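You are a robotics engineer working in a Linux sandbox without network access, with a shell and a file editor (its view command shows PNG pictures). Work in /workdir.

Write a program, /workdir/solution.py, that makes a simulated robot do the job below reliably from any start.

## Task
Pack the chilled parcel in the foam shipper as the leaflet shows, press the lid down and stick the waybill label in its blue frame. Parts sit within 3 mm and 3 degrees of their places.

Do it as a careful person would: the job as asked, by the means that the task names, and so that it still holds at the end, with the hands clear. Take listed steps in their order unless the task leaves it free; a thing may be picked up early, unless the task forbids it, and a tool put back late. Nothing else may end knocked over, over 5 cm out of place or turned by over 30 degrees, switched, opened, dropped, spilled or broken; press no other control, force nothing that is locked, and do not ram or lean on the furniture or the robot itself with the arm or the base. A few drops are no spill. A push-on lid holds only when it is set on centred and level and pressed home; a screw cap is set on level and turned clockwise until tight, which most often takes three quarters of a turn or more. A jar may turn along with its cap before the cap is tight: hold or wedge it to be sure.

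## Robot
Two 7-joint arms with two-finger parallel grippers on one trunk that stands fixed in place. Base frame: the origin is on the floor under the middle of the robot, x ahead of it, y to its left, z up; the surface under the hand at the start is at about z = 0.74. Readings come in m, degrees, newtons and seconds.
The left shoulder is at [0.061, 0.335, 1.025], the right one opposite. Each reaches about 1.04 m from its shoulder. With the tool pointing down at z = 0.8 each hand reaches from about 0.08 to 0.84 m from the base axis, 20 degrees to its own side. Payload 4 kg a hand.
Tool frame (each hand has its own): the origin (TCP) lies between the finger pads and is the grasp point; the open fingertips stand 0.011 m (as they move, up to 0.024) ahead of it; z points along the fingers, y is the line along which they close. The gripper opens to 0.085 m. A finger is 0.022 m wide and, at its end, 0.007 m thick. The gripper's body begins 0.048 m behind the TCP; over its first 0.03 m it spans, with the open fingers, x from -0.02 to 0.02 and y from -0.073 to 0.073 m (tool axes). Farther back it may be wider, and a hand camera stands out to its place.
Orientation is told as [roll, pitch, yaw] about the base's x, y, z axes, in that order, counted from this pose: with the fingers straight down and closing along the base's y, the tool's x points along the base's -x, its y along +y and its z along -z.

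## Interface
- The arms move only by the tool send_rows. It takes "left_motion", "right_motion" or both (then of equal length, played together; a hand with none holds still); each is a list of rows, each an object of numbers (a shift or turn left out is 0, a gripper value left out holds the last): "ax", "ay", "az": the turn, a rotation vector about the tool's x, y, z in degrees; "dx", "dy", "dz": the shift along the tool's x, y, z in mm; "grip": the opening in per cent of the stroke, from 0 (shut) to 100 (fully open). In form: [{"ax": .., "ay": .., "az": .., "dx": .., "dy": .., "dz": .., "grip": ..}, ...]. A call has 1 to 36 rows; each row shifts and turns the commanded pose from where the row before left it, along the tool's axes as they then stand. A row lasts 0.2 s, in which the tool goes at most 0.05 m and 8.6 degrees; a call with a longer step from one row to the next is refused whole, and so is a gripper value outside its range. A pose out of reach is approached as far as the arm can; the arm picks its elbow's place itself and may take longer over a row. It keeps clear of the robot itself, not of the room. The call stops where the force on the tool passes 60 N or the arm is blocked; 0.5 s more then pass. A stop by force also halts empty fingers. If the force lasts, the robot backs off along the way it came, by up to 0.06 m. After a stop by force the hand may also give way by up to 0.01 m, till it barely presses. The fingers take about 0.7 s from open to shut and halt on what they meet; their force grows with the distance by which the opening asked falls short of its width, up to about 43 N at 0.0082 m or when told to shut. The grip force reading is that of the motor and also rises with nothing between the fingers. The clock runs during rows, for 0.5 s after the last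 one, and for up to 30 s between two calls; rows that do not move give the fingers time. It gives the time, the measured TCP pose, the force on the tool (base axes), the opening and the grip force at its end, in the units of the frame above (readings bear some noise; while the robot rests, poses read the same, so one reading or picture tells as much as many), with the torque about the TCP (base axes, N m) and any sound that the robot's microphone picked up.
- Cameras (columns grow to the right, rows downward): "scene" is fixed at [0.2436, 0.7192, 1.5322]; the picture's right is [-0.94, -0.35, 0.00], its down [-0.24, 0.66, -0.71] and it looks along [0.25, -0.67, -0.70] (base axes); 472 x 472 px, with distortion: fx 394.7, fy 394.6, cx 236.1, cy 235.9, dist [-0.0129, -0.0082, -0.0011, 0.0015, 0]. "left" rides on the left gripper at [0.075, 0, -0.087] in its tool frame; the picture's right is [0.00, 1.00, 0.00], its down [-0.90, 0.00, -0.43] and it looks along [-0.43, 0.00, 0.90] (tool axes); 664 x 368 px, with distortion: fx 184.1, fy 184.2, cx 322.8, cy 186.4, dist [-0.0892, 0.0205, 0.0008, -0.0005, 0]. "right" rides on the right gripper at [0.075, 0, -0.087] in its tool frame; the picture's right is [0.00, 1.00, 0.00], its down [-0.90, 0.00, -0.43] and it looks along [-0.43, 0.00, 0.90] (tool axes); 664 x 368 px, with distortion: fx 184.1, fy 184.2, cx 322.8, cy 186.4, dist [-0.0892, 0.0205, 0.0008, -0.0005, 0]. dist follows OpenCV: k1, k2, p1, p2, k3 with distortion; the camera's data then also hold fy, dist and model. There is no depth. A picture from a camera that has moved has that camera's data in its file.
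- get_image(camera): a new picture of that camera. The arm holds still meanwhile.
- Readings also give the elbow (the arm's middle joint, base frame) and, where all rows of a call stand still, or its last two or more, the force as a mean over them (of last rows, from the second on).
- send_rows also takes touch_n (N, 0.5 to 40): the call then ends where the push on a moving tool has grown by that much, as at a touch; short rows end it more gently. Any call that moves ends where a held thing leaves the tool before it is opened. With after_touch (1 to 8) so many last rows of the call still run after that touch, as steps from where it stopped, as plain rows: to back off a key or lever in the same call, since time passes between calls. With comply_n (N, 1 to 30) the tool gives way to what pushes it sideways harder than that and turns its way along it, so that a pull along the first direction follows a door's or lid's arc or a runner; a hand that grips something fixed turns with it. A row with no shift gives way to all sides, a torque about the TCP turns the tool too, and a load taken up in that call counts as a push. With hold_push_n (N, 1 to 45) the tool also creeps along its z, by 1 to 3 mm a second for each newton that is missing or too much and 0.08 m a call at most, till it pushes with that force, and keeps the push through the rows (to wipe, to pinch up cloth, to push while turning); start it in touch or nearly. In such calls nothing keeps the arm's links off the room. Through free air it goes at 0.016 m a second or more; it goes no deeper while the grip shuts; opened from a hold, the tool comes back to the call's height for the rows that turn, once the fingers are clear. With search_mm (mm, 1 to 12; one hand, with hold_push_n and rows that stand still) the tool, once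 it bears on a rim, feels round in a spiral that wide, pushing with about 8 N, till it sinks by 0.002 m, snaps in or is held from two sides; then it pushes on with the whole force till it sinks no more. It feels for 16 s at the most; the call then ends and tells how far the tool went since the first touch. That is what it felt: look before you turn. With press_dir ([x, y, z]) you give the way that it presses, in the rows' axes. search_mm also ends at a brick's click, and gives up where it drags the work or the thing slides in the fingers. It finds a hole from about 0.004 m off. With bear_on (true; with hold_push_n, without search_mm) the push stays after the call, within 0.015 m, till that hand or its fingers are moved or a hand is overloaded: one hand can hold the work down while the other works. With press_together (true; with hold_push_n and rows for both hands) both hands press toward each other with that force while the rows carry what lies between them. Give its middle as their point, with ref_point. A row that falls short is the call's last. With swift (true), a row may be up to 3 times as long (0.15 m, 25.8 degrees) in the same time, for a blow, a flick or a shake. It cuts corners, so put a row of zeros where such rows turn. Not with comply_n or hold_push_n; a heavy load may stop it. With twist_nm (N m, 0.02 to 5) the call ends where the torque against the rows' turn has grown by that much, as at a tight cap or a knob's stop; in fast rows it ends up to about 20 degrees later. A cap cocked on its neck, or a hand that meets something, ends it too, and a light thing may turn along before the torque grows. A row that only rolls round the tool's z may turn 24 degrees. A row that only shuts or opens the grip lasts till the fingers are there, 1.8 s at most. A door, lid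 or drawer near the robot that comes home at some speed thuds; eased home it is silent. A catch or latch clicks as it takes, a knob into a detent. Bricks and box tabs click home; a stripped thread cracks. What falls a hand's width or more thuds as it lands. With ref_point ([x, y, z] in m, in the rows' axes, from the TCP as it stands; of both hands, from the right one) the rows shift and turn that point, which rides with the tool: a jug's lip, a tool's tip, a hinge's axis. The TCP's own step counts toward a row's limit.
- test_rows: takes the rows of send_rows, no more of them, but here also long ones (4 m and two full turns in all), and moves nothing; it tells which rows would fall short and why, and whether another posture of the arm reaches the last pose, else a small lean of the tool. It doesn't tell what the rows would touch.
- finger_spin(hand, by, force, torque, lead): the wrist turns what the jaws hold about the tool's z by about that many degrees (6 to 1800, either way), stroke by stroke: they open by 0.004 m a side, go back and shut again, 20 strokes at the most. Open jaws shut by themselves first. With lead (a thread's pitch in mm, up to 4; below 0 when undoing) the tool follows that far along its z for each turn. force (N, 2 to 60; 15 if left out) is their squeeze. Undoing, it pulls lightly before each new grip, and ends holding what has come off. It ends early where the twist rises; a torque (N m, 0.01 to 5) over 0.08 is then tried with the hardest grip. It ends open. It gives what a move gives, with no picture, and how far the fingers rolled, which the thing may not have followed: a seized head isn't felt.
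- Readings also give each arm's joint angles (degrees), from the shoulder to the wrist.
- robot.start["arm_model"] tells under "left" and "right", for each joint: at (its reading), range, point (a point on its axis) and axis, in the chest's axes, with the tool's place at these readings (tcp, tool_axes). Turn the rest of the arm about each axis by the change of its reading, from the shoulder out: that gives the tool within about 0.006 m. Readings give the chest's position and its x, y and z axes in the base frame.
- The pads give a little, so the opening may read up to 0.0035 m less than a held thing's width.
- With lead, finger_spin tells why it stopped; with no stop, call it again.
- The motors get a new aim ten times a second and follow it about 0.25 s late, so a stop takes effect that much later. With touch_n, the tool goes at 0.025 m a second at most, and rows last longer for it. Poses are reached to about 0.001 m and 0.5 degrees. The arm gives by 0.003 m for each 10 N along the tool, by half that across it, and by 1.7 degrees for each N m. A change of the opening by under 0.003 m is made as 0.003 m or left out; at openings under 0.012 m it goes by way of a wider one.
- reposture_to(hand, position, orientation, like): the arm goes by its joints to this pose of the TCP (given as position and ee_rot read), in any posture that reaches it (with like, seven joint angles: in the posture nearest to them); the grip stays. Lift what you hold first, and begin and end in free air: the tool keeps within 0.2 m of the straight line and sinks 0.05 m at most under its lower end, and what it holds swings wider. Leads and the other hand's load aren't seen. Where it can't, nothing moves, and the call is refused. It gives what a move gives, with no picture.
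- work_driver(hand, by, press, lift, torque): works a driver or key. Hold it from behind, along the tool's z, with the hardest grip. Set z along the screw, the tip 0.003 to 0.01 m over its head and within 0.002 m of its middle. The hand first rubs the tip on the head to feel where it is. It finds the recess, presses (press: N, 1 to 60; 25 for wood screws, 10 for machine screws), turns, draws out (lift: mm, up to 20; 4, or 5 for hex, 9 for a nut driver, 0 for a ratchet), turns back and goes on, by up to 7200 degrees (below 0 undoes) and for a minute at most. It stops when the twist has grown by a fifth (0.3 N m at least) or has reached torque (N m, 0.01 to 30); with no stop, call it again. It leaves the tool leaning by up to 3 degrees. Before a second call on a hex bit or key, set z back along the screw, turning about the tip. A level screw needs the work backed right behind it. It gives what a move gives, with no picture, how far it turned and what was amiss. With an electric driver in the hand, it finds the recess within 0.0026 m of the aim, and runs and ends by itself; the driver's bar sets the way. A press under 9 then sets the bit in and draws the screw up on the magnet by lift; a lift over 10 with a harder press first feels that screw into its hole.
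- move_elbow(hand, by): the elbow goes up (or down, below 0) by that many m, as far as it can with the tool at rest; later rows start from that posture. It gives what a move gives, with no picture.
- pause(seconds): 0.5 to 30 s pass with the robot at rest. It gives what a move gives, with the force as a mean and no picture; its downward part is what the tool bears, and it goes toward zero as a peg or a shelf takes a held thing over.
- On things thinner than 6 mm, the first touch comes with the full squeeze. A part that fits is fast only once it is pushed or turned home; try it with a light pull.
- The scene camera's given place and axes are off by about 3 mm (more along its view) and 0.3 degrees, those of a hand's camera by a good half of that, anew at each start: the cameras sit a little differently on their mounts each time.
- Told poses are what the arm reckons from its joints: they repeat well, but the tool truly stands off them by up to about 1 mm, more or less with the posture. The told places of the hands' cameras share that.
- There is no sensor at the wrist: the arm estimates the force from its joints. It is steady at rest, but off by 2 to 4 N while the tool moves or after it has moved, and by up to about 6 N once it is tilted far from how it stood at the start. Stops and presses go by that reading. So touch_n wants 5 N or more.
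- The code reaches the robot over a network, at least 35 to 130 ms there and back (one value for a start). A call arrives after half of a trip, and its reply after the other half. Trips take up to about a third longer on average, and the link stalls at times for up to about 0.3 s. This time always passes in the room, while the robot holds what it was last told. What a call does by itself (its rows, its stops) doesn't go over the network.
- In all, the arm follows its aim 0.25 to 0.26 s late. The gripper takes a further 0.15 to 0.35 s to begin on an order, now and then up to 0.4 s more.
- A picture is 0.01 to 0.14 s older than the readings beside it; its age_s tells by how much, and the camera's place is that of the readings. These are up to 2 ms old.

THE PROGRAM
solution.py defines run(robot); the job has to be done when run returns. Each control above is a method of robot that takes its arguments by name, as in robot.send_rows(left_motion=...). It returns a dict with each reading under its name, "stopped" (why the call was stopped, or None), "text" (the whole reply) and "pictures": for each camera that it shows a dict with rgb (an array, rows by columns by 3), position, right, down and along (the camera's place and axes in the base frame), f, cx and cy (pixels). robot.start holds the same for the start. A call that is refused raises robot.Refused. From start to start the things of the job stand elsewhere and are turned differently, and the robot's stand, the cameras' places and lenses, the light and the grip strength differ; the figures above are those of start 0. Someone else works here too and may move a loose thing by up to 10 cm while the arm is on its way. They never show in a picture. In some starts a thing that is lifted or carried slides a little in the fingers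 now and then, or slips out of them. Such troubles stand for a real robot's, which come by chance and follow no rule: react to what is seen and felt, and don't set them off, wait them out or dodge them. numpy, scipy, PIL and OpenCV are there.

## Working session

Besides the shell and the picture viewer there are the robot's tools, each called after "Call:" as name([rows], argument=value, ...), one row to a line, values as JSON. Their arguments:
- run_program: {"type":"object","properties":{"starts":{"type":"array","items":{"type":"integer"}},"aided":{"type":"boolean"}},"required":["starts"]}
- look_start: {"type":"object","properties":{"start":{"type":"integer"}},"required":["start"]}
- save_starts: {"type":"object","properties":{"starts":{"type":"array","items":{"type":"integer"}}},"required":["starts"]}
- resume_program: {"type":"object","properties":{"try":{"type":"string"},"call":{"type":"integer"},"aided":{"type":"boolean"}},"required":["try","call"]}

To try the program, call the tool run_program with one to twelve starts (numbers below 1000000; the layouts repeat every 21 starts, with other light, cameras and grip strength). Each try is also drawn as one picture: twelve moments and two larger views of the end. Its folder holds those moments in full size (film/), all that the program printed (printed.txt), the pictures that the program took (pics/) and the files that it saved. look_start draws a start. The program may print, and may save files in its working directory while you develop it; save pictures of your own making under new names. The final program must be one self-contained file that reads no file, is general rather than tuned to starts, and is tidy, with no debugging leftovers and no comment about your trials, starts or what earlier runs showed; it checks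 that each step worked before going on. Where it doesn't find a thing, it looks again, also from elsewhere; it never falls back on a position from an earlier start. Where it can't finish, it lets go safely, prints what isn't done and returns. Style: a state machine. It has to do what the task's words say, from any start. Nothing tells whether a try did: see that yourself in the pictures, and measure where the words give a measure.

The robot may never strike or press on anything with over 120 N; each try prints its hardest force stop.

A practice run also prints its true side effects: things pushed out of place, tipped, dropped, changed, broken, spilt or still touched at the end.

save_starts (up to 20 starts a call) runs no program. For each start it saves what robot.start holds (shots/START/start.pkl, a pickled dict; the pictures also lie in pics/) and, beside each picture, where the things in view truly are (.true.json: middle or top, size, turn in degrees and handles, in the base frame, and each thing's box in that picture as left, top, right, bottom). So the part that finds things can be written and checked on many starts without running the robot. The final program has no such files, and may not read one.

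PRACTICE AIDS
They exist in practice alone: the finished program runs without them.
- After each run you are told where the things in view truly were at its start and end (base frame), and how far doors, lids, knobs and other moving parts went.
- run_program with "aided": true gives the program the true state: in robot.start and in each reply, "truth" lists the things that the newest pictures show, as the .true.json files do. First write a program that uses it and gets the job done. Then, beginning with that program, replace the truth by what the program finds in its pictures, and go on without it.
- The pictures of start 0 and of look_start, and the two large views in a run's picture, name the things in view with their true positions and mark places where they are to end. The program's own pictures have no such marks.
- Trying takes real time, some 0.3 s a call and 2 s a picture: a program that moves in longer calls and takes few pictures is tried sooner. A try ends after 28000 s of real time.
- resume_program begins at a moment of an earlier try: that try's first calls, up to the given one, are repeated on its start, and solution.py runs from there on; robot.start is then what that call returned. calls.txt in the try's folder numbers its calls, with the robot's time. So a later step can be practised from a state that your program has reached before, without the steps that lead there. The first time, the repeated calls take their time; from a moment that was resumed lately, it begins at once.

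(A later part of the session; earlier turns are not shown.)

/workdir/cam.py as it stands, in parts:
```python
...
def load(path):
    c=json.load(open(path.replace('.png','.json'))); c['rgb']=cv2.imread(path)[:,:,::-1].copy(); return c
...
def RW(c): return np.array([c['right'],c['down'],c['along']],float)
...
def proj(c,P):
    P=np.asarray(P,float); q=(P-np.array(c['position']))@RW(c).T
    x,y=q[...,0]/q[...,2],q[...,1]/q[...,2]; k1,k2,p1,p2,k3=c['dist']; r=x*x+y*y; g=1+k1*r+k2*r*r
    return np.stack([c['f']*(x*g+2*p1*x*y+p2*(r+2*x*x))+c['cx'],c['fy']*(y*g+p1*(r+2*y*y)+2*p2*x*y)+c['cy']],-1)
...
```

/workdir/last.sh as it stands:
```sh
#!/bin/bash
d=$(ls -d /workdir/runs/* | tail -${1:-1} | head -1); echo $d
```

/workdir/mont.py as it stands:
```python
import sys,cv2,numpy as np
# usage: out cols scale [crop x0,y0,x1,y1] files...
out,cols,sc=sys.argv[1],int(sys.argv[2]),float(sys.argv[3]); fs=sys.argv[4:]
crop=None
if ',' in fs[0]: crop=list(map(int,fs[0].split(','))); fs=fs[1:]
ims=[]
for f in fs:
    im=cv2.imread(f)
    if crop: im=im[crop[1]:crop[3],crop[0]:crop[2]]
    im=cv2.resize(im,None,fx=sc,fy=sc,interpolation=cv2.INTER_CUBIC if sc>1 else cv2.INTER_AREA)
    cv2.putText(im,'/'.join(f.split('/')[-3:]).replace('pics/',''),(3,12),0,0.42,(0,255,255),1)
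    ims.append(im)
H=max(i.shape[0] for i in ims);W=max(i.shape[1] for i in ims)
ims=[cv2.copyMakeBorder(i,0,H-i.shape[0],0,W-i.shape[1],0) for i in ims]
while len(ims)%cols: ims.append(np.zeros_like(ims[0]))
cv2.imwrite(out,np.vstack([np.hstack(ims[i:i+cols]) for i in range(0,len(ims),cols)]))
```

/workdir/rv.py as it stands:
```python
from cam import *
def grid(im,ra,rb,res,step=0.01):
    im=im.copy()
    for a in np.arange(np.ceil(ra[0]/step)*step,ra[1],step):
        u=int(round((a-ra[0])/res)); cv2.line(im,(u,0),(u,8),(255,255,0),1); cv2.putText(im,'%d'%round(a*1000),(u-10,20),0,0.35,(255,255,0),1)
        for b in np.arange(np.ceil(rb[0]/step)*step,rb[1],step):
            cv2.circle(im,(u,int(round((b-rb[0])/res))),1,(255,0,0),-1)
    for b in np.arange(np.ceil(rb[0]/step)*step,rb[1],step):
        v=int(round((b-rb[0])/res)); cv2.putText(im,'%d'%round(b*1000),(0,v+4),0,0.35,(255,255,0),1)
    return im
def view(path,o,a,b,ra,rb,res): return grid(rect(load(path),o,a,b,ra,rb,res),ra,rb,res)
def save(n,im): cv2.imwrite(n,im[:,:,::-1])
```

```bash
cd /workdir; d=$(./last.sh); cut -c1-260 $d/printed.txt; python3 mont.py v/a.png 4 1.5 170,0,480,310 $(ls $d/pics/*right.png | sed -n '2,5p;9,13p') $(ls $d/pics/*left.png | tail -2)
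```

```text
t3.4 line left [0.3604, 0.4503, 1.0501] err [0.4 0.3 0.1] 0.3 F [1.3, -0.1, -1.0] T [-0.04, 0.08, 0.24] w 0.0852 0.1 q [-79, 47, -111, 102, 44, 97, 175]  
   like [6, 67, -17, 34, -18, 66, 82] 0.78
t7.4 jump right [0.7866, -0.0297, 0.8894] err [ 0.   0.5 -0.2] 0.2 F [0.9, -0.2, -1.1] T [0.3, 0.13, -0.02] w 0.0852 0.1 q [6, 67, -18, 33, -17, 65, 82]  
t9.0 grip right [0.7867, -0.0299, 0.8899]  F [1.2, 0.1, -1.2] T [0.31, 0.19, 0.02] w 0.0216 0.0 q [6, 67, -18, 33, -17, 65, 82]  
t10.3 line right [0.8066, -0.03, 0.8243] err [ 0.   0.2 -0.3] 0.2 F [1.1, 1.2, -0.3] T [0.13, 0.15, -0.07] w 0.0216 0.0 q [7, 76, -18, 26, -17, 65, 84]  
t12.0 line right [0.8064, -0.03, 0.7897] err [-0.2  0.2  0.1] 0.2 F [1.3, 0.5, -0.1] T [0.1, 0.19, 0.07] w 0.0216 0.1 q [6, 78, -18, 27, -17, 62, 86]  
t13.7 grip right [0.8067, -0.0303, 0.7904]  F [3.1, 0.6, -0.1] T [0.06, 0.04, 0.39] w 0.0044 20.1 q [6, 78, -18, 26, -17, 63, 86]  
   truth long divider [0.81, -0.02, 0.767] yaw -90.0 tilt 8 [0.745, 0.789] [0.179, 0.003, 0.044]
t15.2 line right [0.8064, -0.0304, 0.7925] err [ 0.4 -0.2 -1.1] 1.0 F [3.0, 0.4, -2.9] T [0.21, -0.05, 0.33] w 0.0044 18.7 q [6, 78, -19, 26, -17, 63, 86]  
   truth long divider [0.81, -0.02, 0.769] yaw -90.0 tilt 8 [0.747, 0.791] [0.179, 0.003, 0.044]
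t16.7 line right [0.8066, -0.0301, 0.7968] err [ 1.2  0.1 -0.8] 0.8 F [4.4, 0.8, -2.9] T [0.27, 0.16, 0.44] w 0.0044 19.6 q [6, 78, -19, 27, -17, 63, 86]  
   truth long divider [0.81, -0.02, 0.774] yaw -90.0 tilt 8 [0.751, 0.796] [0.179, 0.003, 0.044]
t18.2 line right [0.8051, -0.0296, 0.802] err [0.3 0.6 0.4] 0.3 F [1.1, 1.2, -0.1] T [0.09, 0.13, -0.04] w 0.0028 18.0 q [6, 77, -18, 28, -17, 62, 85]  
   truth long divider [0.809, -0.02, 0.779] yaw -94.0 tilt 6 [0.756, 0.801] [0.179, 0.003, 0.044]
t19.8 line right [0.8053, -0.0296, 0.8058] err [1.1 0.6 0.2] 0.2 F [1.5, -0.5, -0.9] T [0.42, 0.24, -0.02] w 0.0028 18.6 q [6, 76, -18, 28, -17, 63, 85]  
   truth long divider [0.809, -0.02, 0.783] yaw -95.0 tilt 7 [0.76, 0.805] [0.179, 0.003, 0.044]
t21.1 line right [0.7942, -0.0297, 0.8759] err [0.  0.5 0.3] 0.0 F [-0.1, 0.5, -1.8] T [0.24, -0.05, -0.02] w 0.0028 18.4 q [6, 70, -19, 30, -16, 66, 82]  
   truth long divider [0.798, -0.02, 0.853] yaw -95.0 tilt 6 [0.83, 0.875] [0.179, 0.003, 0.044]
t23.0 line right [0.6292, -0.0301, 0.8812] err [0.  0.2 0.5] 0.1 F [0.0, 0.3, -0.9] T [0.19, 0.16, -0.2] w 0.0028 18.7 q [0, 52, -23, 72, -20, 52, 89]  
   truth long divider [0.629, -0.02, 0.858] yaw -89.0 tilt 1 [0.835, 0.881] [0.179, 0.003, 0.044]
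t24.3 line right [0.6294, -0.0297, 0.8358] err [0.2 0.6 0.1] 0.1 F [0.3, 0.1, 0.0] T [0.09, 0.09, -0.08] w 0.0028 18.2 q [0, 56, -24, 74, -20, 47, 91]  
   truth long divider [0.629, -0.019, 0.812] yaw -89.0 tilt 1 [0.789, 0.835] [0.179, 0.003, 0.044]
   like [21, 30, -31, 98, 40, 49, 108] 0.39
t29.6 jump left [0.4989, 0.03, 0.9306] err [-0.1 -0.   0.6] 0.1 F [0.0, 1.2, -2.1] T [-0.31, -0.09, 0.42] w 0.0852 0.1 q [21, 30, -31, 97, 41, 49, 108]  
t32.3 line right [0.6301, -0.0296, 0.8164] err [ 0.9  0.7 18.7] 0.1 F [-0.8, 0.7, 0.6] T [0.05, -0.03, -0.08] w 0.0032 18.0 q [0, 57, -24, 74, -20, 45, 92] stopped in row 10 (right hand): the force on the tool changed by as much as was asked; the commanded pos
   truth foam shipper [0.629, -0.02, 0.771] yaw -89.0 tilt 0 [0.739, 0.803] [0.273, 0.156, 0.063]
   truth long divider [0.63, -0.019, 0.776] yaw -89.0 tilt 1 [0.754, 0.798] [0.179, 0.003, 0.044]
```

View /workdir/v/a.png

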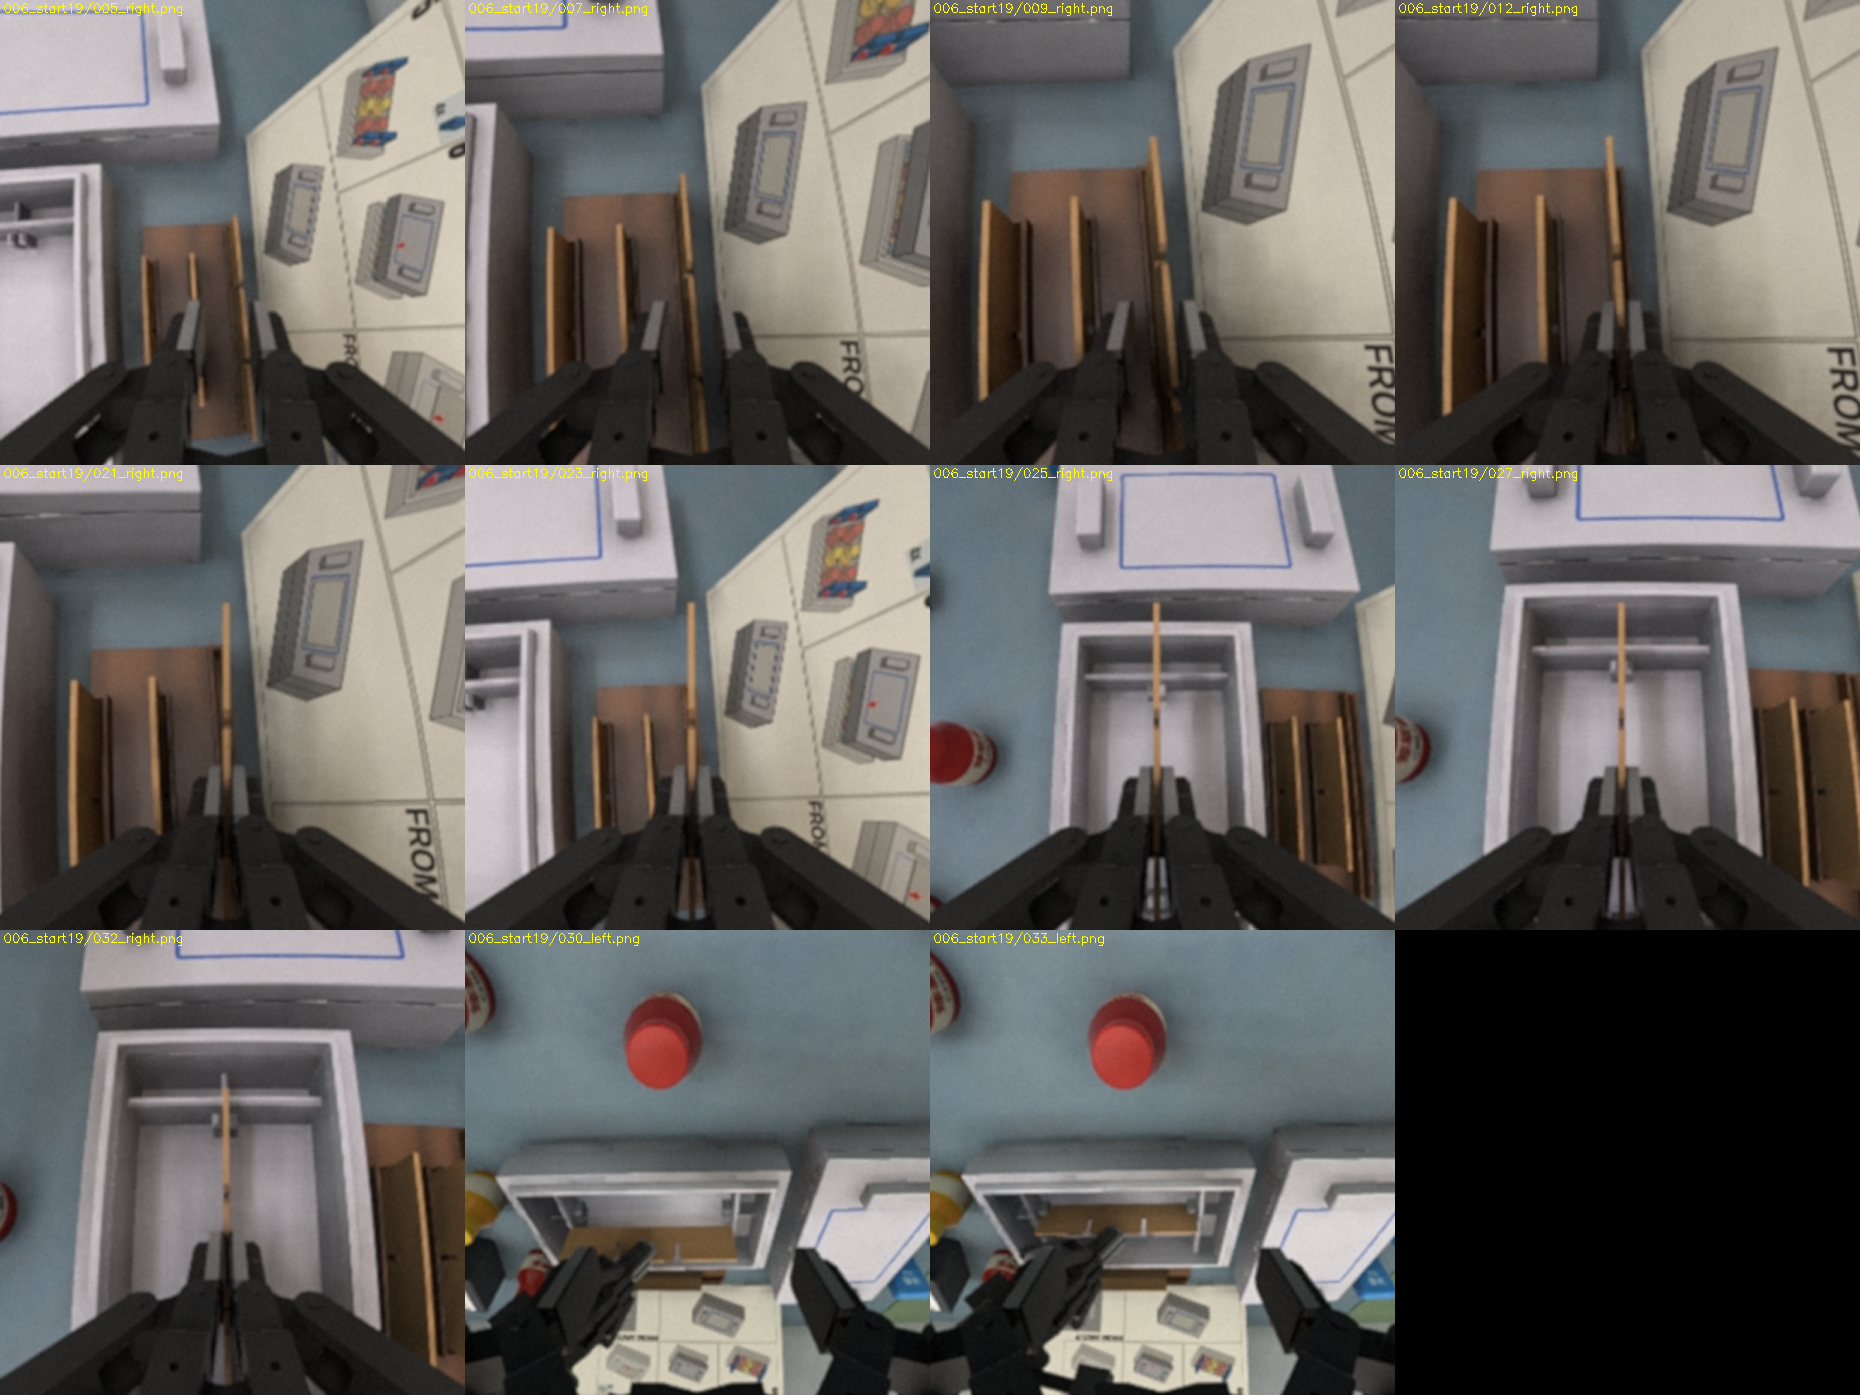

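```bash
cd /workdir && d=$(./last.sh); python3 - $d <<'E'
import pickle,sys
L=pickle.load(open(sys.argv[1]+'/log.pkl','rb'))
for tag,h,p,r,tr in L:
    t=[t for t in tr if t['name']=='long divider']
    print(tag,h,r['clock'],r['right_position'],r['right_gripper_width'],t and (t[0]['centre'],t[0]['tilt'],t[0]['foot_top_z']))
print(L[-1][3]['text'][:900])
E
ls $d/film; python3 mont.py v/a.png 2 3 200,140,450,300 $(ls $d/pics/*left.png | tail -2)
```

```text
hover right 9.0 [0.7867, -0.0299, 0.8899] 0.0216 ([0.813, -0.02, 0.767], 0, [0.745, 0.789])
near right 10.3 [0.8066, -0.03, 0.8243] 0.0216 ([0.813, -0.02, 0.767], 0, [0.745, 0.789])
at right 12.0 [0.8064, -0.03, 0.7897] 0.0216 ([0.813, -0.02, 0.767], 0, [0.745, 0.789])
held right 13.7 [0.8067, -0.0303, 0.7904] 0.0044 ([0.81, -0.02, 0.767], 8, [0.745, 0.789])
lift right 15.2 [0.8064, -0.0304, 0.7925] 0.0044 ([0.81, -0.02, 0.769], 8, [0.747, 0.791])
lift right 16.7 [0.8066, -0.0301, 0.7968] 0.0044 ([0.81, -0.02, 0.774], 8, [0.751, 0.796])
lift right 18.2 [0.8051, -0.0296, 0.802] 0.0028 ([0.809, -0.02, 0.779], 6, [0.756, 0.801])
lift right 19.8 [0.8053, -0.0296, 0.8058] 0.0028 ([0.809, -0.02, 0.783], 7, [0.76, 0.805])
up right 21.1 [0.7942, -0.0297, 0.8759] 0.0028 ([0.798, -0.02, 0.853], 6, [0.83, 0.875])
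over right 23.0 [0.6292, -0.0301, 0.8812] 0.0028 ([0.629, -0.02, 0.858], 1, [0.835, 0.881])
over2 right 24.3 [0.6294, -0.0297, 0.8358] 0.0028 ([0.629, -0.019, 0.812], 1, [0.789, 0.835])
obs left 29.6 [0.6294, -0.0297, 0.8361] 0.0028 ([0.629, -0.019, 0.813], 1, [0.79, 0.835])
in right 32.3 [0.6301, -0.0296, 0.8164] 0.0032 ([0.63, -0.019, 0.776], 1, [0.754, 0.798])
obs left 32.3 [0.6301, -0.0296, 0.8164] 0.0032 ([0.63, -0.019, 0.776], 1, [0.754, 0.798])
clock: 32.3
left_position: [0.4988, 0.0303, 0.9304]
left_ee_rot: [-0.1, -20.1, 0.0]
left_contact_force: [0.2, 1.1, -2.4]
left_ft_torque: [-0.29, -0.09, 0.4]
left_gripper_width: 0.0852
left_grasp_force: 0.0
left_joint angles: [20.9, 30.5, -31.1, 97.2, 40.9, 48.8, 107.8]
left_elbow: [0.2589, 0.2612, 1.3891]
right_position: [0.6301, -0.0296, 0.8164]
right_ee_rot: [0.0, 34.9, -88.9]
right_contact_force: [-0.8, 0.7, 0.6]
right_ft_torque: [0.05, -0.03, -0.08]
right_gripper_width: 0.0032
right_grasp_force: 18.0
right_joint angles: [0.0, 57.4, -24.1, 74.0, -19.9, 45.4, 92.3]
right_elbow: [0.4131, -0.3361, 1.2531]
right joints allow a turn about the tool's z of: [290.0, -130.0]
chest position: [0.0001, 0.0, 1.025]
chest axes: [[1.0, 0.0, 0.0], [0.0, 1.0, 0.0], [0.0, 0.0, 1.0]]
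stopped in row 10 (right hand): the force on the tool changed by as much as was asked; the commanded pose now lies on the
00_0s.png
01_0s.png
02_7s.png
03_7s.png
04_14s.png
05_14s.png
06_20s.png
07_20s.png
08_30s.png
09_30s.png
10_33s.png
11_33s.png
```

View /workdir/v/a.png

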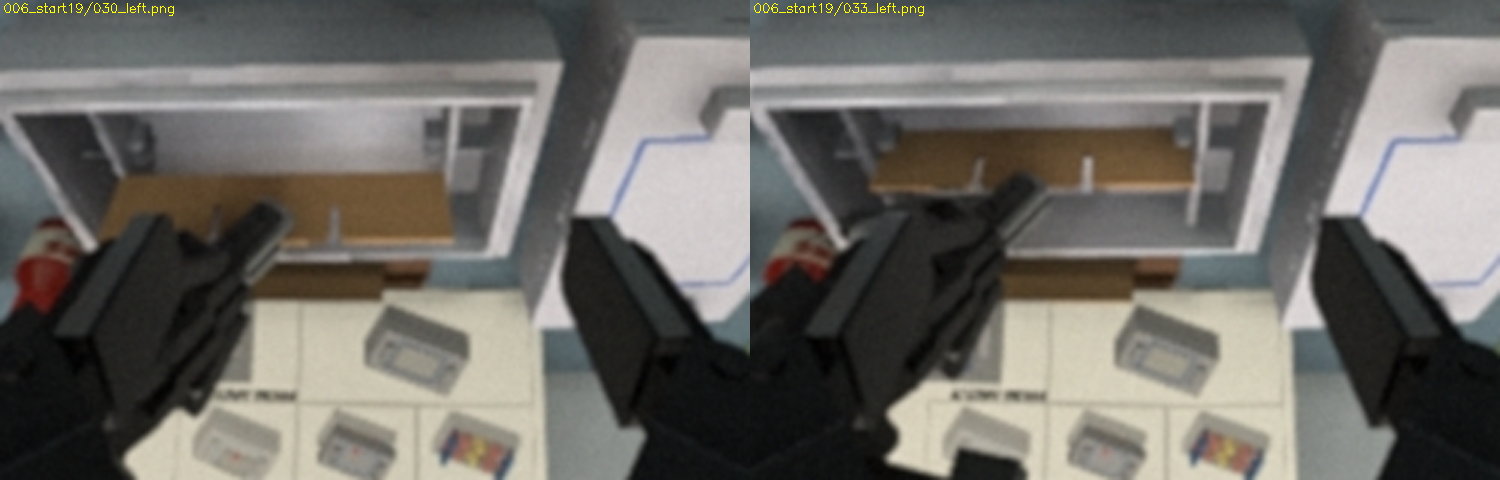

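```bash
cd /workdir && python3 - <<'E'
from rv import *
import glob,pickle
ims=[]
for path,c in [('runs/004_start2/pics/055_left.png',(0.737,-0.107)),('runs/004_start2/pics/090_right.png',(0.737,-0.107)),('runs/004_start2/pics/102_right.png',(0.382,-0.304))]:
    cam=load(path); d=np.array([c[0]-cam['position'][0],c[1]-cam['position'][1],0]); d/=np.linalg.norm(d); a=np.array([-d[1],d[0],0])
    print(cam['position'])
    ims.append(view(path,[c[0],c[1],0.74],a,[0,0,-1],(-.04,.04),(-.10,.02),0.0002))
save('v/a.png',np.hstack(ims))
# colour statistics
from collections import defaultdict
S=defaultdict(list)
for s in range(20):
  for cn in ('left','right','scene'):
    c=load(f'shots/{s}/pics/000_{cn}.png'); T=json.load(open(f'shots/{s}/pics/000_{cn}.true.json'))['things']
    def col(p):
        q=(np.array(p)-c['position'])@RW(c).T
        if q[2]<0.05 or np.hypot(*q[:2])/q[2]>1.6: return None
        u,v=proj(c,p)
        if 3<u<c['rgb'].shape[1]-3 and 3<v<(205 if cn!='scene' else 468): return c['rgb'][int(v)-1:int(v)+2,int(u)-1:int(u)+2].reshape(-1,3).mean(0)
    tb=[col([x,y,0.74]) for x in np.arange(0.3,0.8,0.03) for y in np.arange(-0.5,0.45,0.03)]
    tb=np.median([t for t in tb if t is not None and t[2]>t[0]+8],0); S['table '+cn].append(tb)
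    for t in T:
        p=[t['centre'][0],t['centre'][1],0.796 if t['name']=='foam lid' else 0.755 if t['name']=='foam shipper' else t['foot_top_z'][1]]
        k=col(p)
        if k is not None and cn!='scene': S[t['name']].append(k)
for n,v in S.items():
    v=np.array(v); f=lambda a:np.percentile(a,[0,10,50,90,100]).round(2)
    print(n,len(v),'sum',f(v.sum(1)/3).round(),'r-b',f((v[:,0]-v[:,2])/(v[:,0]+v[:,2])),'r-g',f((v[:,0]-v[:,1])/(v[:,0]+v[:,1])))
E
```

```text
[0.5454, 0.0307, 0.8484]
[0.5452, -0.2304, 0.8778]
[0.295, -0.3008, 0.9046]
table left 20 sum [ 77.  86. 104. 117. 140.] r-b [-0.19 -0.17 -0.14 -0.09 -0.07] r-g [-0.12 -0.11 -0.08 -0.07 -0.05]
foam shipper 35 sum [130. 154. 178. 198. 230.] r-b [-0.09 -0.08 -0.04  0.01  0.03] r-g [-0.04 -0.03 -0.    0.02  0.03]
honey bottle 43 sum [112. 124. 149. 164. 181.] r-b [0.39 0.47 0.6  0.69 0.7 ] r-g [0.06 0.07 0.09 0.11 0.12]
chilli sauce bottle 93 sum [ 63.  80.  99. 116. 135.] r-b [0.3  0.4  0.53 0.63 0.7 ] r-g [0.33 0.39 0.5  0.58 0.62]
ice brick 44 sum [ 50. 103. 123. 152. 170.] r-b [-0.55 -0.51 -0.45 -0.37 -0.3 ] r-g [-0.38 -0.34 -0.29 -0.23 -0.17]
foam lid 15 sum [145. 153. 168. 182. 186.] r-b [-0.1  -0.08 -0.03  0.01  0.04] r-g [-0.04 -0.03 -0.    0.02  0.02]
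table right 20 sum [ 85.  94. 104. 116. 126.] r-b [-0.18 -0.18 -0.12 -0.1  -0.08] r-g [-0.11 -0.09 -0.08 -0.06 -0.05]
table scene 20 sum [ 88.  90. 100. 112. 125.] r-b [-0.19 -0.17 -0.13 -0.09 -0.08] r-g [-0.12 -0.1  -0.08 -0.06 -0.05]
```

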